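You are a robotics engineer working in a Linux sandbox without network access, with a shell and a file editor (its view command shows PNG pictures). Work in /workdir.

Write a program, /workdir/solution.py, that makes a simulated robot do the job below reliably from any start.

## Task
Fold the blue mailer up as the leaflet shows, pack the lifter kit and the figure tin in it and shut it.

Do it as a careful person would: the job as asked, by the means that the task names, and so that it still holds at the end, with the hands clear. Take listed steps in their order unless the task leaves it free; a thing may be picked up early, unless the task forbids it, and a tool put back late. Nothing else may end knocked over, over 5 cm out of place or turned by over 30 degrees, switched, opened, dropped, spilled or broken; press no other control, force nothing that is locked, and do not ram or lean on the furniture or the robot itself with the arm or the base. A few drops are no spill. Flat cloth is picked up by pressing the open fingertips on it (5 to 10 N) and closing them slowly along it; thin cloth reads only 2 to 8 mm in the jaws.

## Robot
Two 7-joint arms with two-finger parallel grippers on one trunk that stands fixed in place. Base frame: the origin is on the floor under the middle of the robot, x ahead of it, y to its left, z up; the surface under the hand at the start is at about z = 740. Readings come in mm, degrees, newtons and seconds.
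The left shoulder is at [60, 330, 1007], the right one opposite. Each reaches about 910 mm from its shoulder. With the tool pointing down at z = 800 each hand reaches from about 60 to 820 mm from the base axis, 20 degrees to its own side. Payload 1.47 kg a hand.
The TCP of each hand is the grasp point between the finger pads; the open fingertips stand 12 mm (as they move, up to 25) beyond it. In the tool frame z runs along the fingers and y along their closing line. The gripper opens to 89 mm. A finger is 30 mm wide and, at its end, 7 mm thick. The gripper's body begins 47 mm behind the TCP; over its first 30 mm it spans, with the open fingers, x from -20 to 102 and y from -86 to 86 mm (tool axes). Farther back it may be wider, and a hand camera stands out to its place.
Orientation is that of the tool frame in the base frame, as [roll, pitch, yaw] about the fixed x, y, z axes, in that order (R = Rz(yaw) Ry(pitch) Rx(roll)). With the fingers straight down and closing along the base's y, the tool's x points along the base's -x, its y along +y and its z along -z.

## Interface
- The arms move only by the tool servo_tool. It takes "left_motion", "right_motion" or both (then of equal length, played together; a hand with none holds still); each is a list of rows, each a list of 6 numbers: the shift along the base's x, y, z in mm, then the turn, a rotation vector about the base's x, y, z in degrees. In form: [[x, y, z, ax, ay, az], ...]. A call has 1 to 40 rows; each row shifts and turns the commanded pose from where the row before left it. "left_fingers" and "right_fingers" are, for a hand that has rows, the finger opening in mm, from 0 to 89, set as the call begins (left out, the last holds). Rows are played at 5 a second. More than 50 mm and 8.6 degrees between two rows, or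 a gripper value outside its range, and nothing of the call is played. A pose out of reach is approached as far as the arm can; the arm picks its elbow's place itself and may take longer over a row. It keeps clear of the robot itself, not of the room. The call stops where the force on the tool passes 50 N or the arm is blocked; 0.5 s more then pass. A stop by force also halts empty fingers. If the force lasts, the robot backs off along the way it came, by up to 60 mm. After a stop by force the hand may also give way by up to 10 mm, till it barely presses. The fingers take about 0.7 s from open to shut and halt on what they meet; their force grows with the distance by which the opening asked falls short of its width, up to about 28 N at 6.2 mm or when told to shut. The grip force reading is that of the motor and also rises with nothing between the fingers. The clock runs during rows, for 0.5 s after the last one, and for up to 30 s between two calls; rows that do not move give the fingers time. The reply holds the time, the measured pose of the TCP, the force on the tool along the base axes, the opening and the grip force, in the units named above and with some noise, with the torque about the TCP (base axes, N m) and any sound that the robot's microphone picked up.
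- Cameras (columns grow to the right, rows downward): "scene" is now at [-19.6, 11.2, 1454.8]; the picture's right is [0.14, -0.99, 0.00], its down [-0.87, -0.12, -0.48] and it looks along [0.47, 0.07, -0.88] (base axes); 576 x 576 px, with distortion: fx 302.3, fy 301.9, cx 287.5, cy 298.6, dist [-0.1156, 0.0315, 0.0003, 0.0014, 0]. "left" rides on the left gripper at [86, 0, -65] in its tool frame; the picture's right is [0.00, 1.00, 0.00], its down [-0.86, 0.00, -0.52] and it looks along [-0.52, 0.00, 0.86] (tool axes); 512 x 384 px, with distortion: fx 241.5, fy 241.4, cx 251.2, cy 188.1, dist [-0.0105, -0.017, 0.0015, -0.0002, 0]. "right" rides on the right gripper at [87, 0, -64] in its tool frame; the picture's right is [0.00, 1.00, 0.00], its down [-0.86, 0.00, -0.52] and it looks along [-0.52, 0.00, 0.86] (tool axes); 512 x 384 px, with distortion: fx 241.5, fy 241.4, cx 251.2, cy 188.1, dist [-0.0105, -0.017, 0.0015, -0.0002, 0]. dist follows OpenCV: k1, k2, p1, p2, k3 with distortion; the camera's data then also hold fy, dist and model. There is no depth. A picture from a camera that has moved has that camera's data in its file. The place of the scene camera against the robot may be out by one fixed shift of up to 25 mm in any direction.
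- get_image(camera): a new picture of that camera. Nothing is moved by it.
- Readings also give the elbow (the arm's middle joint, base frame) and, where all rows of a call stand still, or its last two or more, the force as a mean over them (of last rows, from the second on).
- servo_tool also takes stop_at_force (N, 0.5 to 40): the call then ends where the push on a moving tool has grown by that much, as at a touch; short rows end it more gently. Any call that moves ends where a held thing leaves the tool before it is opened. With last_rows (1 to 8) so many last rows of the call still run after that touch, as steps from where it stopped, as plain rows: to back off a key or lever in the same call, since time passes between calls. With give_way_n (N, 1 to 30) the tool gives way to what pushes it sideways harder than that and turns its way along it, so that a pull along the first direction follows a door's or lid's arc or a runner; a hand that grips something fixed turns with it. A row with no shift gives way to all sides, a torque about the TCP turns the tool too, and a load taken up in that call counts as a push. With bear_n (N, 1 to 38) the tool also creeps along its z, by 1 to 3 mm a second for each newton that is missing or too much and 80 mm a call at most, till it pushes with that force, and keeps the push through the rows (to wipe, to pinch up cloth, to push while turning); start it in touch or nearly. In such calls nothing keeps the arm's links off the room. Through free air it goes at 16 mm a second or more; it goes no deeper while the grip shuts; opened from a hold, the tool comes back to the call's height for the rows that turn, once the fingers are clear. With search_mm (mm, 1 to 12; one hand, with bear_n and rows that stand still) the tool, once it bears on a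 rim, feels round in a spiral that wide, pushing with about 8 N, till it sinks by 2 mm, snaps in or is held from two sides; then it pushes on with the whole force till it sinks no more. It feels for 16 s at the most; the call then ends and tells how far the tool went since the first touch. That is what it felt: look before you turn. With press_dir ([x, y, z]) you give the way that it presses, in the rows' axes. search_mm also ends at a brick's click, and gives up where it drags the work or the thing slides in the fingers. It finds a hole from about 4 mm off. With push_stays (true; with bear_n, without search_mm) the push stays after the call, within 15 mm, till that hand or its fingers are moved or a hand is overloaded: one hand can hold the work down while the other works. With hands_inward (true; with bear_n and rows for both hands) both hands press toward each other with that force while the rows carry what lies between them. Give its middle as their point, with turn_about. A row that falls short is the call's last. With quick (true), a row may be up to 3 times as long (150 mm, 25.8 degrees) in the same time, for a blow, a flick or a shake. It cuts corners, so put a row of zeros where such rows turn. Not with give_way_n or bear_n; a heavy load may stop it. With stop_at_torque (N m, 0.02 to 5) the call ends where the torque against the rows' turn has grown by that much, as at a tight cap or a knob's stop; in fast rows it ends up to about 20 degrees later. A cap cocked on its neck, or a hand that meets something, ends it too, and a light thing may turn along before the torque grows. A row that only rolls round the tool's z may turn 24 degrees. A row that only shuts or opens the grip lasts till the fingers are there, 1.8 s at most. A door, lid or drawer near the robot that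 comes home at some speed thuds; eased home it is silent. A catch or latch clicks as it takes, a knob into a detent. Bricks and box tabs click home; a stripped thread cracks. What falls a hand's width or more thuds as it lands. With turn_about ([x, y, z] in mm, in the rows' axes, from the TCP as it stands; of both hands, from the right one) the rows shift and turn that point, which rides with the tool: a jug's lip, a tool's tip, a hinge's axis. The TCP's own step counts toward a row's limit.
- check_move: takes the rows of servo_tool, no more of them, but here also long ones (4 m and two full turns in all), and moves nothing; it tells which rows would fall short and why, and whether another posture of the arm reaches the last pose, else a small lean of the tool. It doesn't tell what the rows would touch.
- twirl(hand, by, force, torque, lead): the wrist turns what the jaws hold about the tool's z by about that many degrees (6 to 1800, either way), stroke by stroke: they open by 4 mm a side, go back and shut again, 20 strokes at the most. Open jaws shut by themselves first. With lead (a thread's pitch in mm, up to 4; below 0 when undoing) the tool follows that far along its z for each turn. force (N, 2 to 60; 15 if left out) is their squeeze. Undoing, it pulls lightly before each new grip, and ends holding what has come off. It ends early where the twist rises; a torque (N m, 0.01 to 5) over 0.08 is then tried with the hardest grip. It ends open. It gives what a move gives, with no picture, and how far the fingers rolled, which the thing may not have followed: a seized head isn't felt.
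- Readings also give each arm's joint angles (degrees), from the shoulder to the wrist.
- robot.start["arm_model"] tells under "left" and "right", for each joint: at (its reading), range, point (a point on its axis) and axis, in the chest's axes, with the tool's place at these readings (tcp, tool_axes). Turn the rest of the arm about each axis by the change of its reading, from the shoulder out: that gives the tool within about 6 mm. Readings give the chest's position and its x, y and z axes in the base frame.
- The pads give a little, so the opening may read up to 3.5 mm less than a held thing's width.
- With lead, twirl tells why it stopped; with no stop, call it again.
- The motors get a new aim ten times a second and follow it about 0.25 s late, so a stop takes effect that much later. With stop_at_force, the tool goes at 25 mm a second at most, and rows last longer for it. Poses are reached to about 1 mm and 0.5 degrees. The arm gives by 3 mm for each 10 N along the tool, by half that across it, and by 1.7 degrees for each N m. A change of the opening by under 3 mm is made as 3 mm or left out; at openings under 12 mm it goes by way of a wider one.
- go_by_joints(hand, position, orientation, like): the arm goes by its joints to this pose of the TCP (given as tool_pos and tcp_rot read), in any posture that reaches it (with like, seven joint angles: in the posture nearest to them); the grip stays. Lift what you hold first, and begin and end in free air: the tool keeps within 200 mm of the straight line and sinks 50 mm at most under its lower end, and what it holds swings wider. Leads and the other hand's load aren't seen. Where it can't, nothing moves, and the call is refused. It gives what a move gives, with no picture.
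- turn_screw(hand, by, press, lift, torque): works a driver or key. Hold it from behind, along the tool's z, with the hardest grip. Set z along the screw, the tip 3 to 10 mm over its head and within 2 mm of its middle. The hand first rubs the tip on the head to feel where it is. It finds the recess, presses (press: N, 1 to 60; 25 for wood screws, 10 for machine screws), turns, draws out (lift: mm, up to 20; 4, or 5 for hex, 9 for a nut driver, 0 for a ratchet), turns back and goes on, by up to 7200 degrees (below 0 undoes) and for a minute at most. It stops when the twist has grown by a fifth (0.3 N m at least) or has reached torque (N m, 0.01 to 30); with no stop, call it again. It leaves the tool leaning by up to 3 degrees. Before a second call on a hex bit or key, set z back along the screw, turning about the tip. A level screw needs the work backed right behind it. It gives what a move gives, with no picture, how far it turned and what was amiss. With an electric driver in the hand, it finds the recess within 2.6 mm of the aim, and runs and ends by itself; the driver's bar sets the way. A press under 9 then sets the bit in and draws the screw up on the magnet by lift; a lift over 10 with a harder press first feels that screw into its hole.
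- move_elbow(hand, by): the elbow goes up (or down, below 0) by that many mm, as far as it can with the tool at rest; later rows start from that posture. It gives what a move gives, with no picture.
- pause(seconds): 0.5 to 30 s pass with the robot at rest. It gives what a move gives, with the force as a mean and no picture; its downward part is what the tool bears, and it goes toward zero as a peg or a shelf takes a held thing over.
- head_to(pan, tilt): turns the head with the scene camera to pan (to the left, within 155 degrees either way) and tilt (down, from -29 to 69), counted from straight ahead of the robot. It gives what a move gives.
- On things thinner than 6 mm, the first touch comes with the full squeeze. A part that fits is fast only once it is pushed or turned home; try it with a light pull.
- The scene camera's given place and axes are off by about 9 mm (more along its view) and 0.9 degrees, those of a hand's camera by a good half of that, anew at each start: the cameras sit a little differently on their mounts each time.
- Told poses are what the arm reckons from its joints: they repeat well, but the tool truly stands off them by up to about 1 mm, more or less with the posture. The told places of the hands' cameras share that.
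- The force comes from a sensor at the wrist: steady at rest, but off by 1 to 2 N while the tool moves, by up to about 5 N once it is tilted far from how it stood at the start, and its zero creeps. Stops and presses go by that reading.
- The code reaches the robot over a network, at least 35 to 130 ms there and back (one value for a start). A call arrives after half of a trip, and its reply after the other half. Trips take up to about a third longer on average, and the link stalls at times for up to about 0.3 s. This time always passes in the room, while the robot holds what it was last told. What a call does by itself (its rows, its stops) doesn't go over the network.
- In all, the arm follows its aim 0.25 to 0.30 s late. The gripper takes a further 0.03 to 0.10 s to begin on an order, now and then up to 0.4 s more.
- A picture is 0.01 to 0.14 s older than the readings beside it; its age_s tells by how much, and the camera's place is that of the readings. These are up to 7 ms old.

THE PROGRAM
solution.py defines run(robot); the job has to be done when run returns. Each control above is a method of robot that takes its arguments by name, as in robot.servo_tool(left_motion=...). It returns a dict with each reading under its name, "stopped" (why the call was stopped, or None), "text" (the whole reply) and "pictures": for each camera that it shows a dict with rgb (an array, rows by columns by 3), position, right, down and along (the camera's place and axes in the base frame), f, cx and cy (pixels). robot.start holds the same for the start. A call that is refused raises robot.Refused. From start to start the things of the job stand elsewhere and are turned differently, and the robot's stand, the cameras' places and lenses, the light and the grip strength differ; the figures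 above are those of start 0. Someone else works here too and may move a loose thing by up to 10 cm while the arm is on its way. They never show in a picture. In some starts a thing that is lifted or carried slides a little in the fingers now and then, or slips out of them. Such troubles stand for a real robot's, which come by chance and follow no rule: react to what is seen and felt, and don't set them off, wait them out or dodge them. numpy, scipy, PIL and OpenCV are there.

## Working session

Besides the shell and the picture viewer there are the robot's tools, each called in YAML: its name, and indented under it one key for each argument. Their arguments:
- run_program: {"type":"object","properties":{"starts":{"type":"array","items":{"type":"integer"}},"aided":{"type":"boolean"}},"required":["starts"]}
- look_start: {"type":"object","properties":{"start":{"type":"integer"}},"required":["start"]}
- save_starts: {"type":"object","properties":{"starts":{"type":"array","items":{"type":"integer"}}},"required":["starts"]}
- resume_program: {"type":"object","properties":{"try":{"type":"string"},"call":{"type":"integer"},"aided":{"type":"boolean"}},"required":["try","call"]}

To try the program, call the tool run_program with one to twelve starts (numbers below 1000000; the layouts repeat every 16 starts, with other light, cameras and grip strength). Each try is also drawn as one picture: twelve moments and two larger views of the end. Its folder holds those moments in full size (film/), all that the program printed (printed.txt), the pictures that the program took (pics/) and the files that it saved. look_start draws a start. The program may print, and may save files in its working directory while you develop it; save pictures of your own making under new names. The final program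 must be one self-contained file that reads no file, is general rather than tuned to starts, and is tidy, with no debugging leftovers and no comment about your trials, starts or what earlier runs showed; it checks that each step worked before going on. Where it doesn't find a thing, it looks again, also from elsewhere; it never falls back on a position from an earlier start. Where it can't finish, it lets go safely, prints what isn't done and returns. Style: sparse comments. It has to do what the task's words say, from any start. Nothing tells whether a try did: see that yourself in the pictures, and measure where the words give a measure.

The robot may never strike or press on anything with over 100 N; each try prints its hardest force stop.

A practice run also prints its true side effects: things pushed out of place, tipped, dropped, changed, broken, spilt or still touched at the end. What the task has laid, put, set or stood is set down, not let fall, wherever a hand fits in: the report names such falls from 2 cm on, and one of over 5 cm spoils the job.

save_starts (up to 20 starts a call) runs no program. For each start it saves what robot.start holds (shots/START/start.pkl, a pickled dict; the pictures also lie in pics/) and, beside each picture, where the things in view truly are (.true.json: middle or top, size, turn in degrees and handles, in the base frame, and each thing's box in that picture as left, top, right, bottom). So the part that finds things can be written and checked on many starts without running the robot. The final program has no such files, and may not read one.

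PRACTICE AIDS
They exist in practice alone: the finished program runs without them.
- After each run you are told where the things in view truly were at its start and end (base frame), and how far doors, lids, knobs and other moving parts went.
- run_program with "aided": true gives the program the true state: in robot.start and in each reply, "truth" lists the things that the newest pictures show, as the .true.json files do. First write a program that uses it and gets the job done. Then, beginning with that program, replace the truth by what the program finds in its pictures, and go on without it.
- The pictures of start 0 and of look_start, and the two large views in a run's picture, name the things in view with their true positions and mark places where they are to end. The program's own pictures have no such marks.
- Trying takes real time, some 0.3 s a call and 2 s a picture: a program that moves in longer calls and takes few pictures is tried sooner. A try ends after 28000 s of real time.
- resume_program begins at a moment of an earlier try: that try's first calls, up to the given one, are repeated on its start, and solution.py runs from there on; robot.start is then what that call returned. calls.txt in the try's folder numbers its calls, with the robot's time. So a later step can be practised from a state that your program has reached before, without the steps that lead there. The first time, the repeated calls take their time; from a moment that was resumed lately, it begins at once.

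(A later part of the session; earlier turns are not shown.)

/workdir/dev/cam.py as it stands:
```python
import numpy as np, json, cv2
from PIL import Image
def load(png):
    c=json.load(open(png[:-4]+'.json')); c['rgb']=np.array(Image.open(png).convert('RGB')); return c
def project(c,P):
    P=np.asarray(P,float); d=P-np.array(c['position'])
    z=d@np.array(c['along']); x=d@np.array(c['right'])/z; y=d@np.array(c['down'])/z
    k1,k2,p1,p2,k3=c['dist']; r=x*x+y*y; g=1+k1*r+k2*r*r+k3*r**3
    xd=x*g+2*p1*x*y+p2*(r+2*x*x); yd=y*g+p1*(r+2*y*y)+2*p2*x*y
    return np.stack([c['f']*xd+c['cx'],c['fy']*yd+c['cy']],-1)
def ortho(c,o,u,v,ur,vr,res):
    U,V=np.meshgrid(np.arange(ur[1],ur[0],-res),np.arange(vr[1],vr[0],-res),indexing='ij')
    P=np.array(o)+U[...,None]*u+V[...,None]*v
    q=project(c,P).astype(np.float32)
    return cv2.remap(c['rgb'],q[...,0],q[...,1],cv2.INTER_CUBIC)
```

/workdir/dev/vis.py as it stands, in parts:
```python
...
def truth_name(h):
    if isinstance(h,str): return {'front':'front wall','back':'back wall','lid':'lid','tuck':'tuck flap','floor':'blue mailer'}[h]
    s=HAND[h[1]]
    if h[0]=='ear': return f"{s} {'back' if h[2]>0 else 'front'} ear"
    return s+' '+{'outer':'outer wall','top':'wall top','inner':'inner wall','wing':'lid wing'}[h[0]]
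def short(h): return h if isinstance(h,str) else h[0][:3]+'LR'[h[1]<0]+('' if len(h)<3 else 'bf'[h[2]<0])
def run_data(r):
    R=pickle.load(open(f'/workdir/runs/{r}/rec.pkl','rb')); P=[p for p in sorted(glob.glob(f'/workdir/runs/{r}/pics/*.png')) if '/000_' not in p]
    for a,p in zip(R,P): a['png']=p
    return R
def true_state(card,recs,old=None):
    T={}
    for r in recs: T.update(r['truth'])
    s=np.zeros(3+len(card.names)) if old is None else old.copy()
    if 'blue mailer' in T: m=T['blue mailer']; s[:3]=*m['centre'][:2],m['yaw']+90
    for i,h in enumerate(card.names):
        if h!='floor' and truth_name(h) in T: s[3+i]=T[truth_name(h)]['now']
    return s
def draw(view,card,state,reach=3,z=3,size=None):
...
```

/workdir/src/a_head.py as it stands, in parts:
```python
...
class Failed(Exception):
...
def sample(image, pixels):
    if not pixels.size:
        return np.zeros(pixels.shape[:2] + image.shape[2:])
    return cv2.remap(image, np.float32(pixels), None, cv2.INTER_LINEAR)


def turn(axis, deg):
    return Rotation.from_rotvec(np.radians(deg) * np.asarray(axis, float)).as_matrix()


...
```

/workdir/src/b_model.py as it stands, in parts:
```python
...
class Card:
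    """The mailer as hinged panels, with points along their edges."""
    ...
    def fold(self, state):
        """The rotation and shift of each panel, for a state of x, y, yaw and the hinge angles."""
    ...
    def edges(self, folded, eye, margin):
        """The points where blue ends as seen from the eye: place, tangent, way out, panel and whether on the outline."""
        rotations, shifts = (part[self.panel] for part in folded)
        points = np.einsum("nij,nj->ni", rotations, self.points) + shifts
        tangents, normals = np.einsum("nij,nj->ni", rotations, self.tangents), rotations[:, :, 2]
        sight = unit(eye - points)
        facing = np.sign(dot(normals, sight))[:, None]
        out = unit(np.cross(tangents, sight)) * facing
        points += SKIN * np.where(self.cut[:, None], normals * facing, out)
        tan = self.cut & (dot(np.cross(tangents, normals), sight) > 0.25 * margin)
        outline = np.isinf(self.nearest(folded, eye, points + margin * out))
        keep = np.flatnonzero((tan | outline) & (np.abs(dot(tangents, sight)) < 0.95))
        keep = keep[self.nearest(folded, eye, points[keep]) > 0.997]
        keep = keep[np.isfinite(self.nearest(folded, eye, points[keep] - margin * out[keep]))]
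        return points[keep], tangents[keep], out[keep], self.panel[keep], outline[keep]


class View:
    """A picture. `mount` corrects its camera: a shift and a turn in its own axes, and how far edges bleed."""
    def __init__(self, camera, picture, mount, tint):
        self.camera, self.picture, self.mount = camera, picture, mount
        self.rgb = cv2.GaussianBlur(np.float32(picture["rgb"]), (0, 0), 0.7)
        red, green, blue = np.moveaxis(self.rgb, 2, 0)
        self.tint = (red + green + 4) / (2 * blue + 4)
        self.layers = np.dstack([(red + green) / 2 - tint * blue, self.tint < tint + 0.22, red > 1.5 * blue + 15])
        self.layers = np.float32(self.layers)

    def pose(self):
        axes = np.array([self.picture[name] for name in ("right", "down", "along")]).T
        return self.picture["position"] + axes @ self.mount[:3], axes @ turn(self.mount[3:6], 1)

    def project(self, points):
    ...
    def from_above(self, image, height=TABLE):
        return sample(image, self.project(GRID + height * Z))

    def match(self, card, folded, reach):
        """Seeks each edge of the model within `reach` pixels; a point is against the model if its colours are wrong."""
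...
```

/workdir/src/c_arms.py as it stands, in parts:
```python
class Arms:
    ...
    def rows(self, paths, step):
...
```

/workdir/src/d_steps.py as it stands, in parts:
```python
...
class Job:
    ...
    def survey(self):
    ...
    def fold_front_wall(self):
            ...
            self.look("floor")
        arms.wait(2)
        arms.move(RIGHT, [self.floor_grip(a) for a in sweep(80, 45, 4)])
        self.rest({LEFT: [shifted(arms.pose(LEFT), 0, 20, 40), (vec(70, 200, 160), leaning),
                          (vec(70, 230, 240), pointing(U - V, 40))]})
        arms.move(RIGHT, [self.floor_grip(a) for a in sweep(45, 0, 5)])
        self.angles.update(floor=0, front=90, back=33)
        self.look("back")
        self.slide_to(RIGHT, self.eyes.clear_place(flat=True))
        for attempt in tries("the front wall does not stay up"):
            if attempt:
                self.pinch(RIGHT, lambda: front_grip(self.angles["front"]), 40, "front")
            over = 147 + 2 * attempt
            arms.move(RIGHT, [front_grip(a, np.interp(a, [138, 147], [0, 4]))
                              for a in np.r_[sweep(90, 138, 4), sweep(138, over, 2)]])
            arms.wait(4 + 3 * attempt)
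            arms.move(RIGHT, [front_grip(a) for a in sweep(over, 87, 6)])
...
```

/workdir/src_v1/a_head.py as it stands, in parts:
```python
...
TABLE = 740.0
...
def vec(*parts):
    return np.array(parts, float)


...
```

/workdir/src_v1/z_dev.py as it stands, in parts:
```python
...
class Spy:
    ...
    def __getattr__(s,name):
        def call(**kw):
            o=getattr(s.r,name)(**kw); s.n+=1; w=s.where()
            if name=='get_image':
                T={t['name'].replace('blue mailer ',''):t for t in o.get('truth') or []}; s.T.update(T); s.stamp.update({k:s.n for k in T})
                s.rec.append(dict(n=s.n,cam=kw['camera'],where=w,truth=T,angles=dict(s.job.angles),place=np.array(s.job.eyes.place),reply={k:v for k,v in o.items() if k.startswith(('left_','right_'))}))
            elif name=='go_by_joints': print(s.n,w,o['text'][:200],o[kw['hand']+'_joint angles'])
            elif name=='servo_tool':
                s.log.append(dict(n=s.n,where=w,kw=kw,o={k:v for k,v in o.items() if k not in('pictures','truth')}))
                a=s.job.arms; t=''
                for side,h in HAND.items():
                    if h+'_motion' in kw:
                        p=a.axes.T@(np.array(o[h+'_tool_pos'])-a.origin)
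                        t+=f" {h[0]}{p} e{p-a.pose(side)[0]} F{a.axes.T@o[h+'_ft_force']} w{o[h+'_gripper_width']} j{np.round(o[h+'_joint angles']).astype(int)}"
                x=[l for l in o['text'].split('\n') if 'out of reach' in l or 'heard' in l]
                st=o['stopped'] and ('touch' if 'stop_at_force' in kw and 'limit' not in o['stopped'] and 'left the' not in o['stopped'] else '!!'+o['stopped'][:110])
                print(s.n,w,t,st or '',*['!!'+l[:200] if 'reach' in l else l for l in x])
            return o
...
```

View /tmp/a.png

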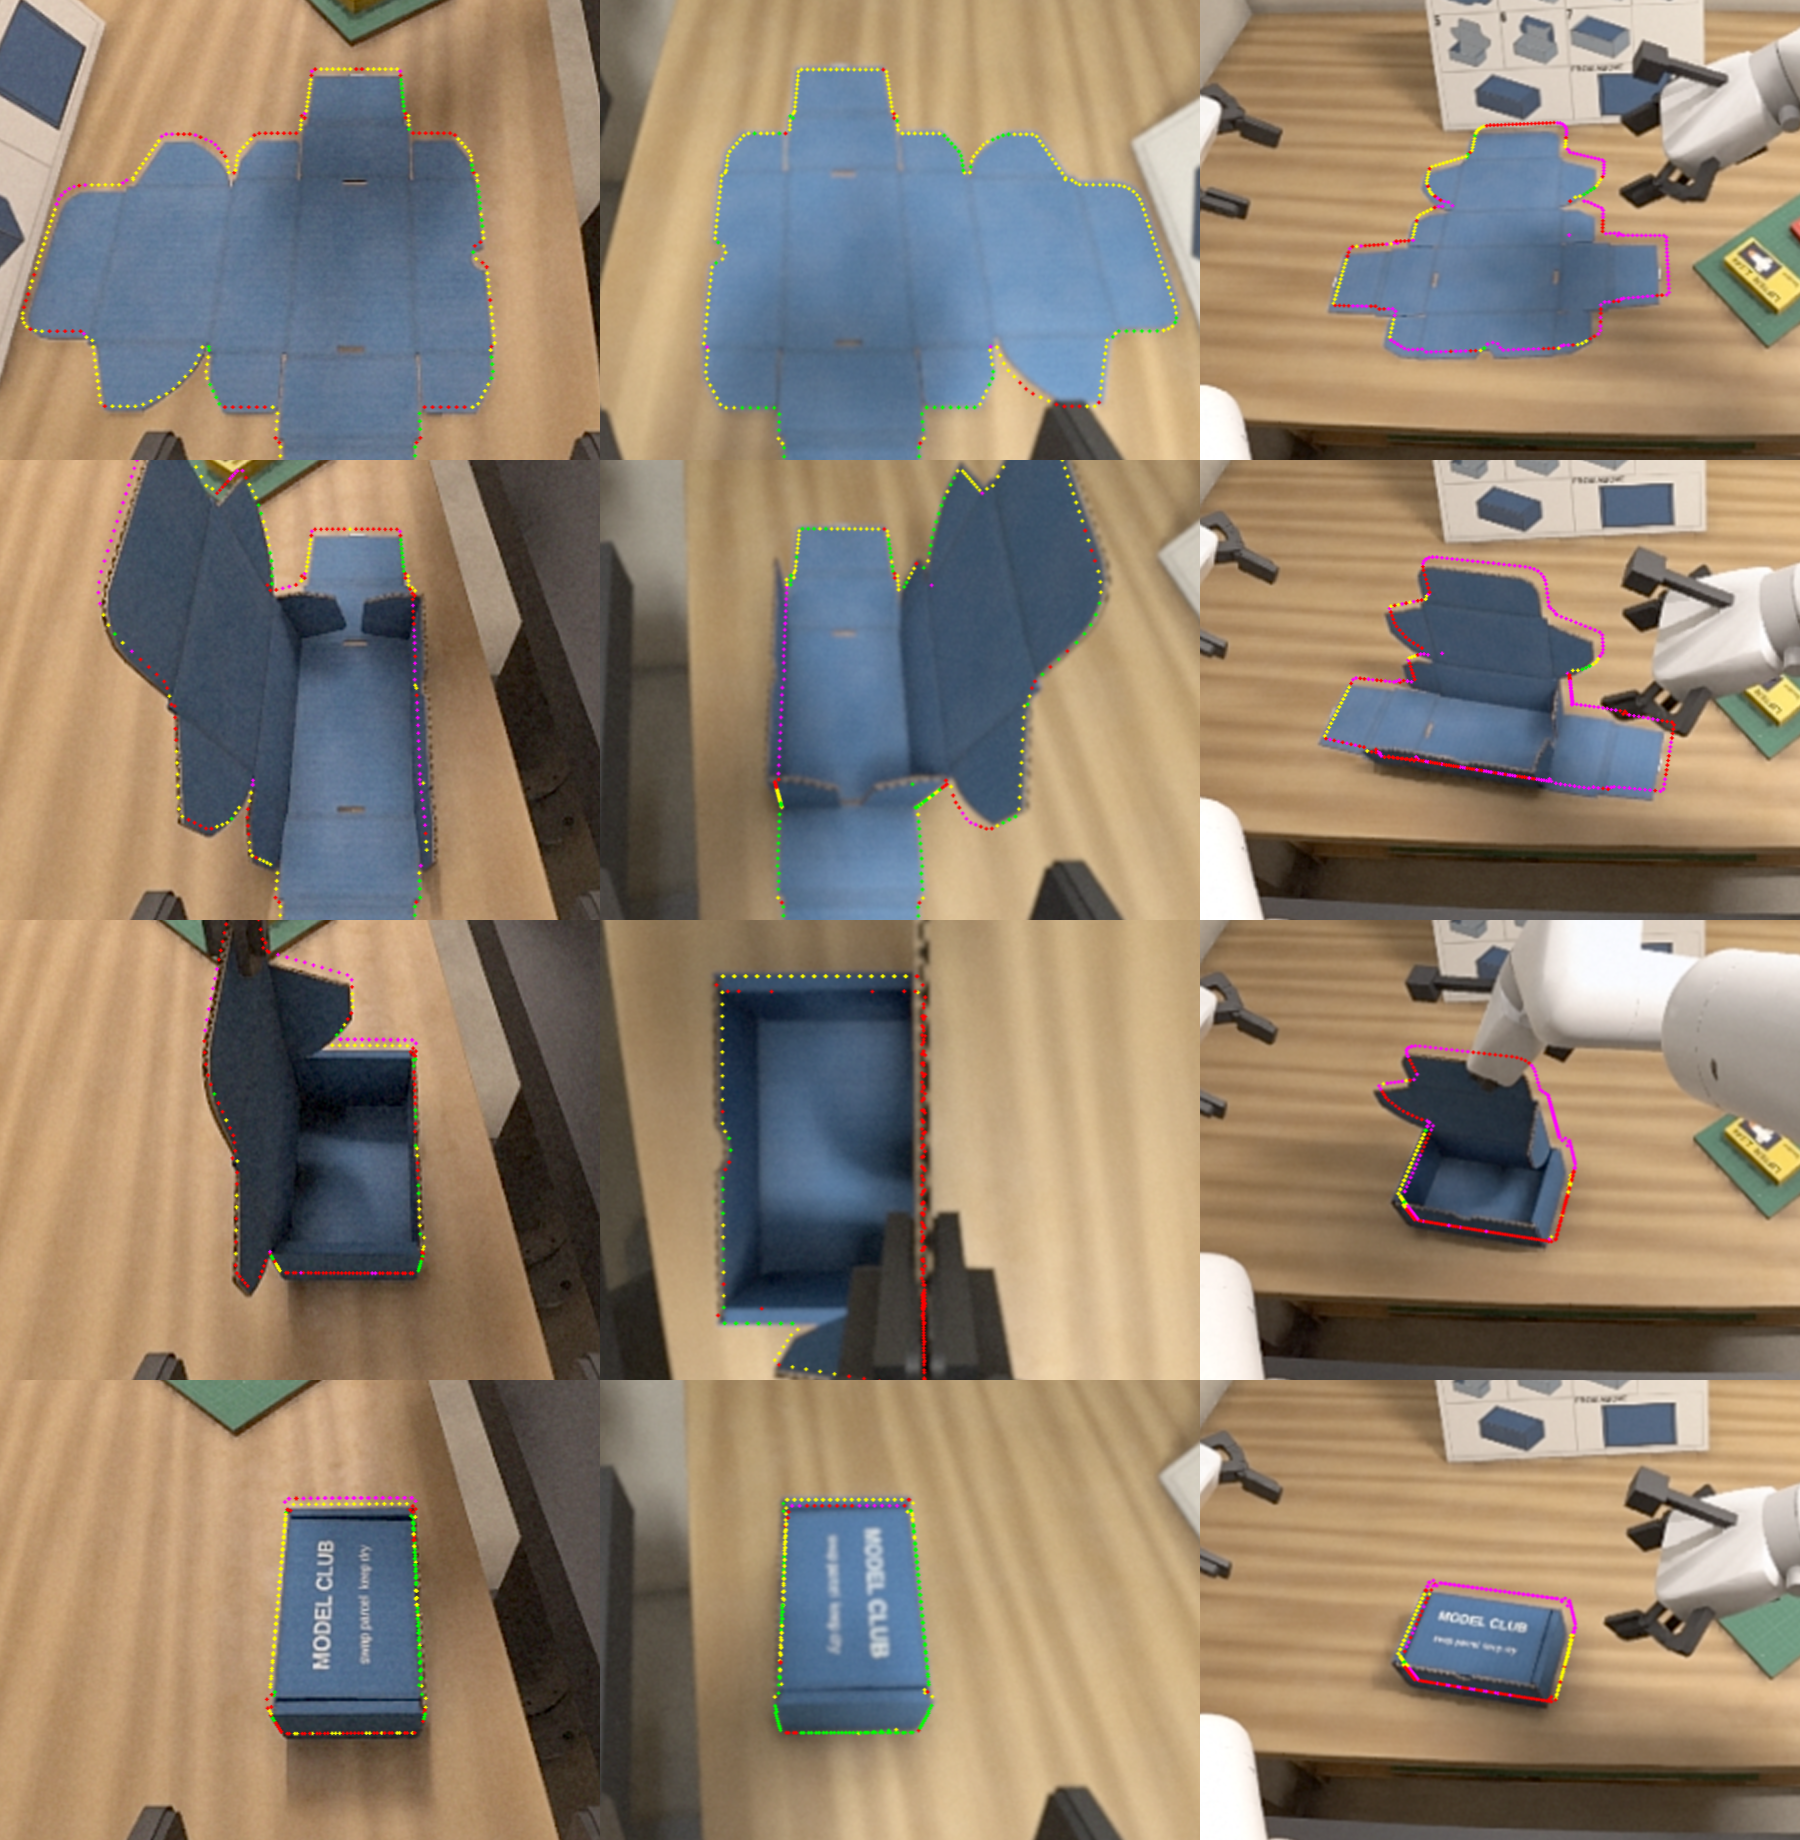

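```bash
cd /workdir; python3 - <<'E'
p='/workdir/src/b_model.py'; s=open(p).read()
s=s.replace("sight) > 0.25 * margin)","sight) > 0.13 * margin)")
s=s.replace("points + margin * out))\n        keep","points + margin * self.cut[:, None] * out))\n        keep")
open(p,'w').write(s)
E
cat > src/b_eyes.py <<'E'
class Eyes:
    """Keeps the mailer's place and hinge angles, by fitting the card to the edges in pictures."""

    CAMERAS = "left", "right", "scene"

    def __init__(self, robot):
        self.robot, self.card = robot, Card()
        self.place = vec(400, 150, 0)
        self.angles = dict.fromkeys(self.card.names, 0)
        self.mounts = np.zeros((3, 7))
        self.tints = dict.fromkeys(self.CAMERAS, 0.56)
        self.survey = []

    def frame(self):
        return vec(*self.place[:2], TABLE), turn(Z, self.place[2])

    def state(self):
        return np.r_[self.place, list(self.angles.values())]

    def keep(self, state):
        self.place = state[:3]
        self.angles.update(zip(self.card.names, state[3:]))

    def view(self, camera):
        picture = self.robot.get_image(camera=camera)["pictures"][camera]
        return View(camera, picture, self.mounts[self.CAMERAS.index(camera)], self.tints[camera])

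    def fit(self, views, state, slack, play, reaches):
        """Robust least squares; `slack` and `play` tell how far the state and the mounts may be expected to be out."""
        size = len(state)
        start = np.r_[state, self.mounts.ravel()]
        now, stiffness = start.copy(), np.r_[slack, np.ravel(play)] ** -2.0
        for reach in reaches:
            rotations, shifts = folded = self.card.fold(now[:size])
            axes = np.einsum("nij,nj->ni", rotations, self.card.axes)
            pivots = np.einsum("nij,nj->ni", rotations, self.card.pivots) + shifts
            normal, pull = np.diag(stiffness), stiffness * (start - now)
            for view in views:
                match, (eye, sight) = view.match(self.card, folded, reach), view.pose()
                moment = np.radians(np.cross(match.points, match.gain))
                slope, first = np.zeros((len(moment), len(now))), size + 7 * self.CAMERAS.index(view.camera)
                slope[:, :2] = match.gain[:, :2]
                slope[:, 2] = moment[:, 2] - np.radians(np.cross(vec(*now[:2], 0), match.gain)[:, 2])
                slope[:, 3:size] = moment @ axes.T - np.radians(match.gain @ np.cross(axes, pivots).T)
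                slope[:, 3:size] *= self.card.carries[match.panel, :-1]
                slope[:, first:first + 7] = np.c_[-match.gain @ sight, (np.radians(np.cross(eye, match.gain)) - moment) @ sight,
                                                  np.ones(len(moment))]
                weight = 0.3 * match.merit / (1 + (4 * match.offset / reach) ** 2)
                normal += slope.T @ (weight[:, None] * slope)
                pull += slope.T @ (weight * match.offset)
            now += np.linalg.solve(normal, pull)
            self.mounts[:] = now[size:].reshape(3, 7)
        return now[:size]

    def support(self, views, state, reach=3):
        """How many edge points the pictures bear out, and how many they deny."""
        folded = self.card.fold(state)
        matches = [view.match(self.card, folded, reach) for view in views]
        return sum(match.merit.sum() for match in matches), sum(match.against.sum() for match in matches)

    def search(self, views, state, yaws):
        """The place at which the card's shadow, cast from each camera onto the table, covers most blue."""
        maps = [view.from_above(view.layers[..., 1] - view.layers[..., 2]) for view in views]
        best = -np.inf, state
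        for yaw in yaws:
            rotations, shifts = self.card.fold(np.r_[state[:2], yaw, state[3:]])
            score = 0
            for view, seen in zip(views, maps):
                eye, shadow = view.pose()[0], np.zeros((201, 201), np.float32)
                for outline, rotation, shift in zip(self.card.outlines, rotations, shifts):
                    rays = outline @ rotation.T + shift - eye
                    flat = eye[:2] + rays[:, :2] * (eye[2] - TABLE) / np.maximum(-rays[:, 2:], 30) - state[:2]
                    cv2.fillPoly(shadow, [np.int32(np.round(flat[:, ::-1] / CELL + 100))], 1)
                score = score + cv2.filter2D(seen, -1, shadow, borderType=cv2.BORDER_CONSTANT)
            cell = np.unravel_index(score[:170].argmax(), score.shape)
            if score[cell] > best[0]:
                best = score[cell], np.r_[GRID[cell][:2], yaw, state[3:]]
        return best[1]

    def find_blank(self):
        for pan, tilt in ((12, 60), (-15, 55), (40, 55)):
            self.robot.head_to(pan=pan, tilt=tilt)
            view = self.view("scene")
            state = self.search([view], self.state(), range(-180, 180, 4))
            state = self.fit([view], state, [10, 10, 5] + [1e-3] * len(self.angles), np.full((3, 7), 1e-3), (8, 6, 4, 4))
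            borne_out, denied = self.support([view], state, 5)
            if borne_out > max(90, 2 * denied):
                self.keep(state)
                self.survey = [view]
                return
        raise Failed("the flat mailer is not to be seen")

    def collect(self, camera):
        self.survey.append(self.view(camera))

    def calibrate(self):
        """Finds how the cameras sit on their mounts, and the card's tint in each; returns whether all views agree."""
        fixed, hands = [1e-3] * len(self.angles), self.survey[1:]
        play = [[5, 5, 5, 0.6, 0.6, 0.6, 1]] * 2 + [[20, 20, 20, 1, 1, 1, 0.3]]
        state = self.search(hands, self.state(), self.place[2] + np.arange(-6, 7, 2))
        self.mounts[2, :3] += self.survey[0].pose()[1].T @ np.r_[(state - self.state())[:2], 0]
        state = self.fit(self.survey, state, [30, 30, 10] + fixed, play, (14, 14, 10, 10, 7, 5, 4, 3, 3, 3))
        self.keep(state)
        origin, axes = self.frame()
        face = origin + np.moveaxis(np.mgrid[-100:250:10, -60:61:10, 3:4], 0, -1)[:, :, 0] @ axes.T
        for camera in self.CAMERAS:
            tints = np.ravel([sample(view.tint, view.project(face)) for view in self.survey if view.camera == camera])
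            self.tints[camera] = float(np.median(tints[(tints > 0) & (tints < 0.78)]))
        return all(borne_out > 3 * denied for borne_out, denied in (self.support([view], state) for view in self.survey))

    def scan(self, views, state, hinge):
        index = 3 + self.card.names.index(hinge)
        angles = state[index] + np.arange(-150, 151, 1.5 if hinge in ("back", "lid") else 3)
        best = -np.inf, state
        for angle in angles[(angles > (-110 if hinge == "lid" else -12)) & (angles < 125)]:
            trial = state.copy()
            trial[index] = angle
            score = np.subtract(*self.support(views, trial, 5)) - 0.04 * abs(angle - state[index])
            if score > best[0]:
                best = score, trial
        return best[1]

    def refine(self, views, state, hinges):
        slack = [8, 8, 4] + [8 if name in hinges else 0.01 if name == "floor" else 2.5 for name in self.angles]
        play = [[0.7, 0.7, 0.7, 0.1, 0.1, 0.1, 0.2]] * 2 + [[4, 4, 4, 0.3, 0.3, 0.3, 0.2]]
        mounts = self.mounts.copy()
        state = self.fit(views, state, slack, play, (9, 7))
        for hinge in hinges:
            state = self.scan(views, state, hinge)
        state = self.fit(views, state, slack, play, (6, 4, 3, 3, 3))
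        self.mounts[:] = mounts
        return state, *self.support(views, state)

    def track(self, hinges):
        """Measures the mailer anew; the named hinges may stand anywhere."""
        views = [self.view(camera) for camera in self.CAMERAS]
        state, borne_out, denied = self.refine(views, self.state(), hinges)
        self.keep(state)
        self.quality = borne_out, denied


E
cat > dev/v1.py <<'E'
exec(open('/workdir/dev/vis.py').read())
class Replay:
    def __init__(s,R): s.R=R; s.i=0
    def head_to(s,**k): pass
    def get_image(s,camera):
        r=s.R[s.i]; s.i+=1; assert r['cam']==camera; return dict(pictures={camera:load(r['png'])})
def calib(run):
    R=run_data(run); rp=Replay(R); e=Eyes(rp); t=time.time(); e.find_blank(); p0=e.place.copy(); s0=e.support(e.survey,e.state(),5)
    for r in R[1:7]: e.collect(r['cam'])
    ok=e.calibrate(); T=true_state(e.card,R[:7])
    return e,R,rp,f"{run} first {p0-T[:3]} {np.round(s0)} final {e.place-T[:3]} {ok} {[tuple(np.round(e.support([v],e.state())).astype(int).tolist()) for v in e.survey]} {time.time()-t:.1f}s"
if __name__=='__main__':
    for run in sys.argv[1:]:
        e,R,rp,txt=calib(run); print(txt); print('   ',*np.array2string(e.mounts,precision=2).split('\n'),np.round(list(e.tints.values()),2)*100)
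E
python3 dev/v1.py 049_start13 050_start0 050_start2 050_start5 050_start11
```

```text
049_start13 first [-1.8 -7.   1.1] [240.   1.] final [-0.7 -0.8  0.3] True [(237, 1), (230, 5), (165, 10), (202, 5), (220, 4), (159, 6), (202, 4)] 0.8s
    [[ -3.77   4.46   3.82   0.28  -0.66  -0.31  -0.13]  [  4.06   3.97  -5.09   0.96  -0.12  -0.37   0.25]  [ -8.24 -13.39  -8.4   -0.86   0.27   0.54  -0.01]] [66. 66. 67.]
050_start0 first [1.2 1.6 0.9] [235.   1.] final [ 0.2  0.5 -0.1] True [(239, 1), (199, 8), (197, 14), (176, 11), (190, 4), (155, 13), (207, 9)] 0.8s
    [[  0.6    2.52   4.69  -0.02   0.05  -0.27  -0.12]  [  4.15   7.43  -6.89  -0.13  -0.27  -0.42  -0.38]  [ -2.18 -12.58  -9.2   -0.98   0.36   0.65  -0.02]] [69. 68. 66.]
050_start2 first [ -1.6 -21.3  -0.5] [182.   4.] final [ 0.6 -1.1 -0.2] True [(219, 5), (182, 4), (163, 8), (207, 5), (217, 4), (163, 11), (197, 5)] 0.7s
    [[ -4.52   1.02   4.19   0.05   0.03   0.16  -0.14]  [  7.     3.96   1.69  -0.43   0.13  -0.41  -0.22]  [ -6.58   1.5  -13.3    0.27  -0.75  -0.11  -0.13]] [63. 62. 62.]
050_start5 first [-24.    8.4   0.7] [200.   5.] final [ 0.6  1.1 -0.3] True [(236, 4), (207, 3), (179, 5), (234, 2), (222, 2), (147, 5), (210, 9)] 0.7s
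    [[ -0.91   6.62  -3.28  -0.23  -0.41  -0.27  -0.2 ]  [  4.25   5.28   4.39   0.23   0.15   0.12   0.  ]  [  8.52 -19.85  -3.07  -0.05   0.44   1.    -0.12]] [65. 66. 67.]
050_start11 first [-12.8   7.   -0.3] [230.   3.] final [ 0.3 -0.1 -0.2] True [(253, 3), (234, 6), (203, 10), (216, 8), (210, 4), (179, 1), (230, 3)] 0.7s
    [[  0.42  -7.23  -4.48  -0.16  -0.14   0.13  -0.21]  [  1.11   2.04   4.78   0.2   -0.04   0.57  -0.14]  [  8.22 -16.64  -7.66  -0.18   0.23  -0.25  -0.08]] [67. 62. 64.]
```

```bash
cd /workdir; sed -i 's/dict.fromkeys(self.CAMERAS, 0.56)/dict.fromkeys(self.CAMERAS, 0.66)/; s/(tints < 0.78)/(tints < 0.85)/' src/b_eyes.py; sed -i 's/self.tint < tint + 0.22/self.tint < tint + 0.18/' src/b_model.py; grep LOOK runs/050_start11/printed.txt | head -5; cat > dev/v2.py <<'E'
src=open('/workdir/dev/v1.py').read().split("if __name__")[0]; exec(src)
import re
def zs(k): return ''.join(w[0] for w in k.split()[:-1])+k.split()[-1][:3]
def replay(run,show=True,save=()):
    e,R,rp,txt=calib(run); print(txt)
    looks={int(l.split()[0]):l for l in open(f'/workdir/runs/{run}/printed.txt') if ' LOOK ' in l}
    code={zs(truth_name(h)):h for h in e.card.names if h!='floor'}; code.update(blumai='floor',bmai='floor')
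    prev={}; named=[]; pplace=None; ims=[]; errs=[]
    for i,r in enumerate(R):
        if r['n'] not in looks: continue
        line=looks[r['n']]; parts=line.split('|'); hinges=[code[k] for k in re.findall(r'(\w+)=',parts[1])]
        told={code[k]:float(x) for k,x in re.findall(r'(\w+)=(-?\d+)',parts[1])}
        for k,a in r['angles'].items():
            if k in e.angles and abs(a-prev.get(k,0))>0.6: e.angles[k]=a
        prev={**r['angles'],**told}
        if 'slide_to' in line: e.place=np.array(r['place'],float)
        rp.i=i-2; t=time.time(); e.track(hinges); dt=time.time()-t
        T=true_state(e.card,R[i-2:i+1],np.full(3+len(e.angles),np.nan)); d=e.state()-T; errs.append(d)
        if show: print(r['n'],line.split()[2][:12].ljust(12),d[:3],np.round(e.quality).astype(int),' '.join(f"{short(h)}{'*'*(h in hinges)}={e.angles[h]:.0f}/{T[3+k]:.0f}" for k,h in enumerate(e.angles) if h in hinges or abs(d[3+k])>3.5),f'{dt:.1f}s'*(dt>2))
        if r['n'] in save:
            rp.i=i-2; ims.append(np.hstack([draw(e.view(c),e.card,e.state(),z=2,size=(600,460)) for c in e.CAMERAS]))
    if ims: Image.fromarray(np.vstack(ims)).save('/tmp/a.png')
    return np.array(errs)
if __name__=='__main__':
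    replay(sys.argv[1],save=[int(x) for x in sys.argv[2:]])
E
python3 dev/v2.py 050_start11; python3 dev/v2.py 049_start13
```

```text
23 LOOK survey [442. 231.   3.] err [0. 0. 0.] |  | true  
27 LOOK fold_front_wall [442. 231.   3.] err [0. 0. 0.] |  | true  
43 LOOK fold_front_wall [446.7 232.    2. ] err [-0.3 -0.   0. ] |  | true bwal=6 tilt=6
54 LOOK fold_front_wall [448. 232.   2.] err [0. 0. 0.] | bwal=35 | true bwal=35 
58 LOOK slide_to [369. 230.  -8.] err [0. 0. 0.] | bwal=31 | true bwal=31 
050_start11 first [-12.6   6.9  -0.3] [233.   3.] final [ 0.3 -0.1 -0.2] True [(255, 3), (244, 6), (207, 10), (221, 8), (215, 5), (179, 2), (231, 4)] 0.8s
23 survey       [-0.  -0.1 -0.1] [760   6]  
27 fold_front_w [ 0.7 -0.9 -0.2] [304  15]  
43 fold_front_w [ 1.4 -0.8  0.3] [109  73] back=-0/6 
54 fold_front_w [ 0.7  0.1 -0.2] [255  46] back*=35/35 
58 slide_to     [ 1.4 -0.3  0. ] [311  21] back*=31/31 
70 fold_front_w [ 0.9  0.  -0.4] [672  39] front*=83/nan back*=31/nan 
83 fold_back_wa [ 0.4 -0.7  0. ] [574  59] front*=83/nan back*=80/nan 
89 fold_ears    [ 2.  -0.8 -0.4] [350  44] back*=80/80 
106 fold_ears    [ 1.9 -0.2 -0.3] [405  24] back*=77/77 earRf*=88/86 earRb*=84/84 outR=-4/0 
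112 fold_ears    [-0.2 -0.3 -0.2] [637  43] front*=84/nan back*=75/nan 
118 fold_ears    [ 0.4 -1.  -0.3] [342  31] back*=74/76 
135 fold_ears    [ 0.7 -0.5 -0.2] [355   7] back*=75/77 earLf*=86/87 earLb*=85/84 
141 fold_ears    [-0.2  0.1 -0.2] [671   0] front*=84/nan back*=75/nan 
148 hold_tuck    [-0.9  0.8 -0.1] [493   2]  
170 roll_side    [-1.7  0.6 -0.1] [370  14] outL*=90/90 innL*=97/89 
179 work         [-0.2 -0.8 -0.2] [530   2] back*=88/nan innL=97/89 
186 hold_tuck    [-0.6  0.5  0.2] [458  72] innL=97/89 
211 roll_side    [0.8 0.7 0. ] [413  48] innL=97/89 outR*=90/nan innR*=97/nan 
221 fold_wing    [-0.   0.4  0. ] [440  38] innL=97/89 winR*=88/88 
227 work         [-0.2 -0.1  0.1] [513   3] innL=97/89 innR=97/91 
234 hold_tuck    [-2.5  1.4 -0. ] [352  38] innL=97/89 innR=97/91 
244 fold_wing    [-2.5  0.  -0.1] [351  20] winL*=89/90 innL=97/89 winR=85/88 innR=97/91 
262 lay_lid_back [ 0.5  0.1 -0.1] [580   2] lid*=-46/-48 tuck*=73/72 innL=97/89 innR=97/91 
276 pack         [ 1.  -0.9 -0.2] [233  38] innL=97/89 innR=97/91 
285 pack         [ 0.6  0.3 -0.2] [588   3] lid*=-45/-48 tuck*=73/72 innL=97/89 innR=97/91 
299 pack         [ 1.  -0.7 -0.2] [267   6] innL=97/89 innR=97/91 
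308 pack         [ 0.5  0.  -0.1] [575   2] lid*=-46/-48 tuck*=73/72 innL=97/89 innR=97/91 
316 shut         [ 1.1 -0.3 -0.3] [517   8] lid*=-45/-49 tuck*=72/72 innL=98/89 innR=98/91 
324 shut         [ 1.1 -0.3 -0.1] [454  14] lid*=32/33 tuck*=73/72 innL=98/89 innR=98/91 
343 shut         [ 0.5 -0.4  0.1] [550   2] lid*=85/91 innL=97/89 innR=98/91 
049_start13 first [-1.7 -6.9  1.1] [248.   1.] final [-0.7 -0.8  0.3] True [(250, 1), (240, 5), (171, 11), (209, 6), (229, 6), (160, 6), (206, 5)] 0.8s
22 survey       [-0.7 -1.1  0.3] [732   6]  
26 fold_front_w [-0.2  0.2  0.3] [354  15]  
42 fold_front_w [ 1.1 -2.3  1.1] [208  76] front=7/0 back=0/6 
52 fold_front_w [0.6 0.3 0.3] [356  63] back*=34/34 
56 slide_to     [1.1 0.3 0.2] [367  21] back*=32/32 
64 fold_front_w [ 0.5 -1.   0.1] [666  18] front*=80/nan back*=32/nan 
76 fold_back_wa [ 0.3 -0.4  0.3] [580  36] front*=80/nan back*=80/nan 
82 fold_ears    [-0.2  0.8  0.2] [347  33] back*=79/80 
98 fold_ears    [-1.3 -0.   0.3] [385  16] back*=75/77 earRf*=86/88 earRb*=83/84 
103 fold_ears    [-0.9 -0.5  0.2] [635  29] front*=83/nan back*=75/nan 
109 fold_ears    [-0.  -0.7  0. ] [360  38] back*=73/76 
125 fold_ears    [ 0.7 -2.7  0.1] [357   7] back*=75/79 earLf*=83/85 earLb*=83/84 
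130 fold_ears    [-0.2 -1.   0.2] [656   2] front*=83/nan back*=77/nan 
137 hold_tuck    [-1.1 -1.5  0.2] [448  17]  
158 roll_side    [-0.2 -1.2  0.1] [418   4] outL*=90/90 topL=90/87 innL*=97/93 
163 work         [-0.6 -0.7  0.1] [578  10] back*=87/nan innL=97/93 
170 hold_tuck    [-1.  -1.2  0.4] [498   4] topL=90/87 innL=97/93 
191 roll_side    [-1.1 -0.3  0.4] [448   5] topL=90/87 innL=97/93 outR*=89/nan innR*=97/nan 
200 fold_wing    [-0.3  0.1  0.4] [481   2] topL=90/86 innL=97/93 winR*=88/89 
205 work         [-0.   0.1  0.4] [540   2] topL=90/86 innL=97/93 innR=97/91 
212 hold_tuck    [-0.1 -0.9  0.4] [387   4] topL=90/86 innR=97/91 
221 fold_wing    [ 1.6 -1.8  0.6] [402  60] winL*=90/91 topL=91/86 innL=97/93 innR=97/91 
234 lay_lid_back [-0.1 -1.   0.4] [572   3] lid*=-45/-49 tuck*=74/73 topL=90/86 innL=97/93 innR=97/91 
248 pack         [ 0.7 -2.1  0.3] [279  45] topL=90/86 innL=97/93 innR=97/91 
256 pack         [ 0.1 -1.6  0.4] [555   5] lid*=-46/-49 tuck*=74/73 topL=90/86 innL=97/93 innR=97/91 
270 pack         [-0.2 -1.8  0.3] [350  10] topL=90/86 innL=98/93 innR=97/91 
278 pack         [-0.3 -1.6  0.3] [542   5] lid*=-46/-49 tuck*=74/73 innL=97/93 innR=97/91 
286 shut         [-0.2 -0.7  0.4] [518   6] lid*=-46/-49 tuck*=74/73 topL=90/86 innL=98/93 innR=98/91 
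293 shut         [-0.3 -0.5  0.4] [460   6] lid*=30/32 tuck*=74/73 topL=90/86 innL=98/93 innR=99/91 
311 shut         [-0.2 -1.3 -0.1] [566   2] lid*=87/91 innL=97/93 innR=99/91 
```

```bash
cd /workdir; cat > dev/v3.py <<'E'
src=open('/workdir/dev/v1.py').read().split("if __name__")[0]; exec(src)
run=sys.argv[1]; e,R,rp,txt=calib(run); rows=[]
for n in map(int,sys.argv[2:]):
    i=[k for k,r in enumerate(R) if r['n']==n][0]; T=true_state(e.card,R[:i+1]); rp.i=i-2
    for k,h in enumerate(e.angles):
        if h=='front' and n>50: T[3+k]=89 if n>200 else 84
        if h=='back' and n>200: T[3+k]=88.5
        if h[0] in('outer','top','inner') and n>215 and T[3+k]<80: T[3+k]=90
    V=[e.view(c) for c in e.CAMERAS]; T=e.fit(V,T,[5,5,5]+[.01]*17,np.full((3,7),1e-3),(5,4,3,3)); print(T)
    rows.append(np.hstack([draw(v,e.card,T,z=4,size=(640,820)) for v in V]))
Image.fromarray(np.vstack(rows)).save('/tmp/a.png')
E
python3 dev/v3.py 050_start11 262 343
```

```text
[369.2 228.3  -7.9   0.   89.   88.5 -48.5  71.7  89.4  89.4  89.9  89.6  90.5  88.8  89.4  84.4  88.3  89.6  88.2  91.2]
[367.7 230.8  -8.    0.   89.   88.5  91.3  88.3  89.6  89.4  89.8  89.6  90.6  88.8  89.4  84.4  89.   89.6  88.1  91.2]
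```

View /tmp/a.png

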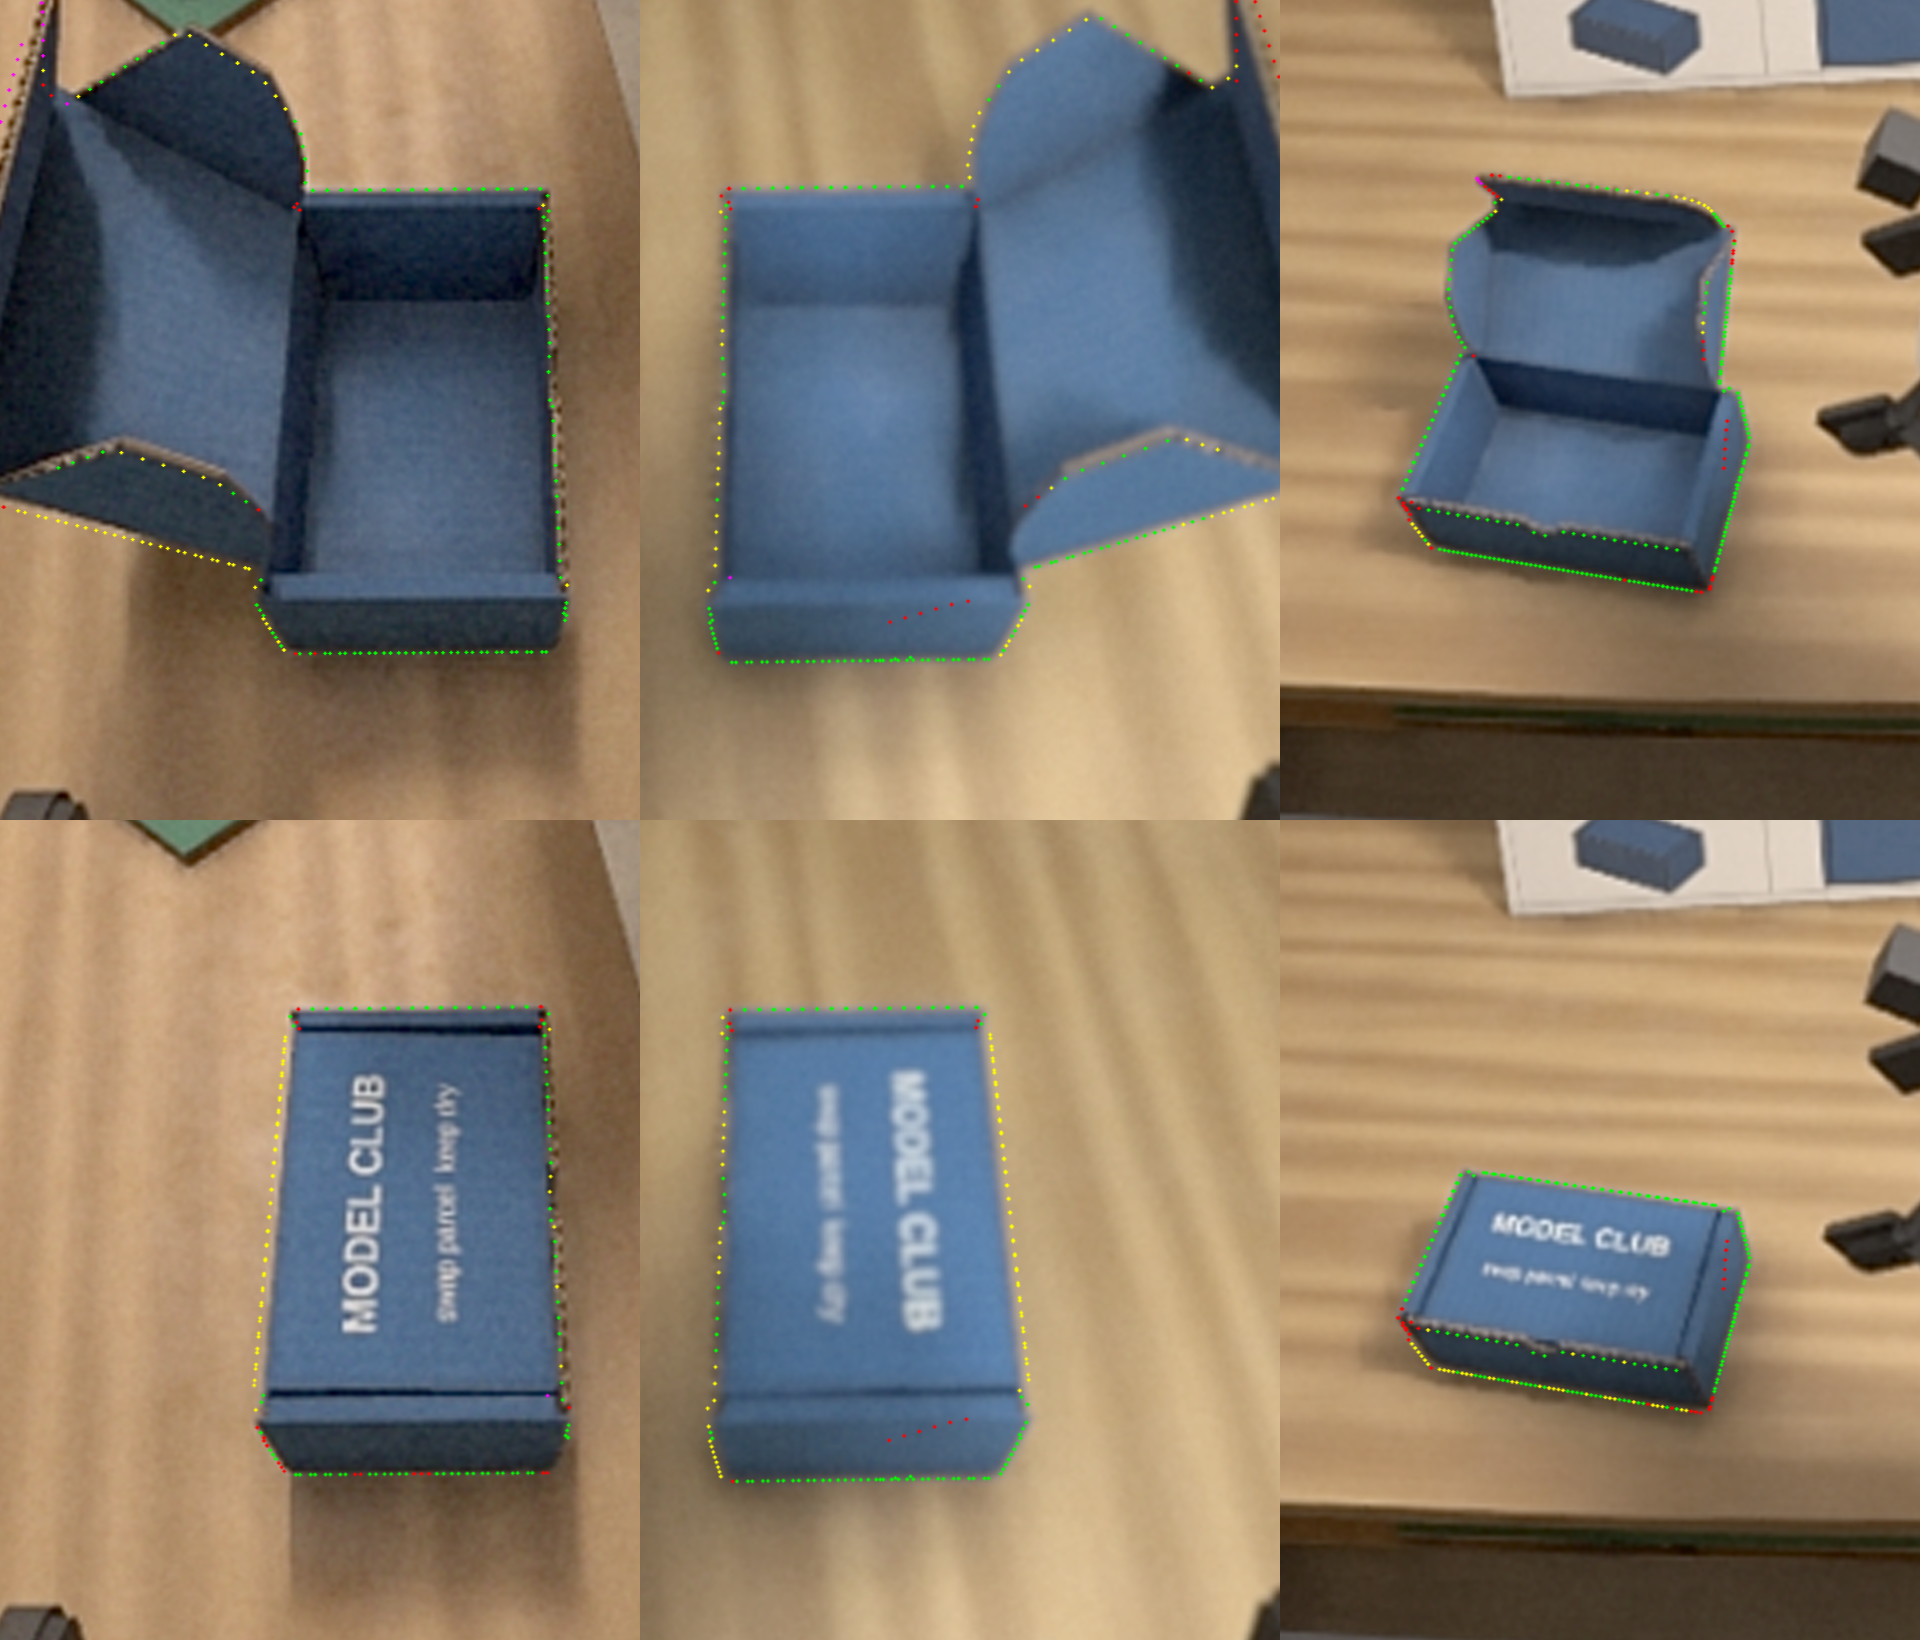

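```bash
cd /workdir; python3 - <<'E'
exec(open('/workdir/dev/vis.py').read())
for run in ('050_start11','049_start13'):
    R=run_data(run)
    for k in ('front wall','back wall'):
        print(run,k,[(r['n'],r['truth'][k]['now']) for r in R if k in r['truth'] and r['n']>140])
R=run_data('050_start11')
idx=[i for i,r in enumerate(R) if r['where'].startswith('pack')]
print([(R[i]['n'],R[i]['cam']) for i in idx])
def get(i):
    a=load(R[i]['png'])['rgb']
    return a if a.shape[0]==384 else cv2.resize(a[220:412,200:456],None,fx=2,fy=2,interpolation=cv2.INTER_CUBIC)
Image.fromarray(np.vstack([np.hstack([get(i) for i in row]) for row in ((76,78,80),(83,88,90),(92,95,98),(77,86,99))])).save('/tmp/a.png')
E
```

```text
050_start11 front wall [(146, 83.9), (147, 83.9), (148, 83.9), (168, 88.3), (169, 88.3), (170, 88.3), (184, 88.4), (185, 88.4), (186, 88.4), (209, 89.3), (210, 89.3), (211, 89.3), (219, 89.4), (220, 89.4), (221, 89.4), (232, 89.4), (233, 89.4), (234, 89.4), (242, 89.4), (243, 89.4), (244, 89.4), (260, 90.0), (266, 90.0), (267, 90.0), (269, 90.0), (270, 90.0), (274, 90.0), (275, 90.0), (276, 90.0), (283, 90.0), (289, 90.0), (290, 90.0), (292, 90.0), (293, 90.0), (297, 90.0), (298, 90.0), (299, 90.0), (306, 90.0), (314, 90.0), (315, 90.0), (316, 90.0), (322, 90.0), (323, 90.0), (324, 90.0), (341, 89.3), (342, 89.3), (343, 89.3)]
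050_start11 back wall [(146, 87.7), (147, 87.7), (148, 87.7), (168, 88.8), (169, 88.8), (170, 88.8), (184, 89.0), (185, 89.0), (186, 89.0), (209, 89.5), (210, 89.5), (211, 89.5), (219, 89.6), (220, 89.6), (221, 89.6), (232, 89.6), (233, 89.6), (234, 89.6), (242, 89.7), (243, 89.7), (244, 89.7), (274, 90.1), (275, 90.1), (276, 90.1), (289, 90.1), (290, 90.1), (292, 90.1), (293, 90.1), (297, 90.1), (298, 90.1), (299, 90.1), (314, 90.1), (315, 90.1), (316, 90.1), (322, 90.8), (323, 90.8), (324, 90.8), (341, 91.1), (342, 91.1), (343, 91.1)]
049_start13 front wall [(156, 88.4), (157, 88.4), (158, 88.4), (168, 88.4), (169, 88.4), (170, 88.4), (189, 89.3), (190, 89.3), (191, 89.3), (198, 89.4), (199, 89.4), (200, 89.4), (210, 89.4), (211, 89.4), (212, 89.4), (219, 89.4), (220, 89.4), (221, 89.4), (232, 89.3), (246, 89.3), (247, 89.3), (248, 89.3), (254, 89.3), (260, 89.3), (261, 89.3), (263, 89.3), (264, 89.3), (268, 89.3), (269, 89.3), (270, 89.3), (276, 89.3), (284, 89.4), (285, 89.4), (286, 89.4), (291, 89.4), (292, 89.4), (293, 89.4), (309, 89.3), (310, 89.3), (311, 89.3)]
049_start13 back wall [(156, 88.8), (157, 88.8), (158, 88.8), (168, 89.1), (169, 89.1), (170, 89.1), (189, 89.6), (190, 89.6), (191, 89.6), (198, 89.6), (199, 89.6), (200, 89.6), (210, 89.7), (211, 89.7), (212, 89.7), (219, 89.8), (220, 89.8), (221, 89.8), (246, 90.6), (247, 90.6), (248, 90.6), (260, 90.6), (261, 90.6), (263, 90.6), (264, 90.6), (268, 90.6), (269, 90.6), (270, 90.6), (284, 90.6), (285, 90.6), (286, 90.6), (291, 90.9), (292, 90.9), (293, 90.9), (309, 91.1), (310, 91.1), (311, 91.1)]
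[(263, 'right'), (264, 'scene'), (266, 'right'), (267, 'scene'), (269, 'right'), (270, 'scene'), (286, 'right'), (287, 'scene'), (289, 'right'), (290, 'scene'), (292, 'right'), (293, 'scene')]
```

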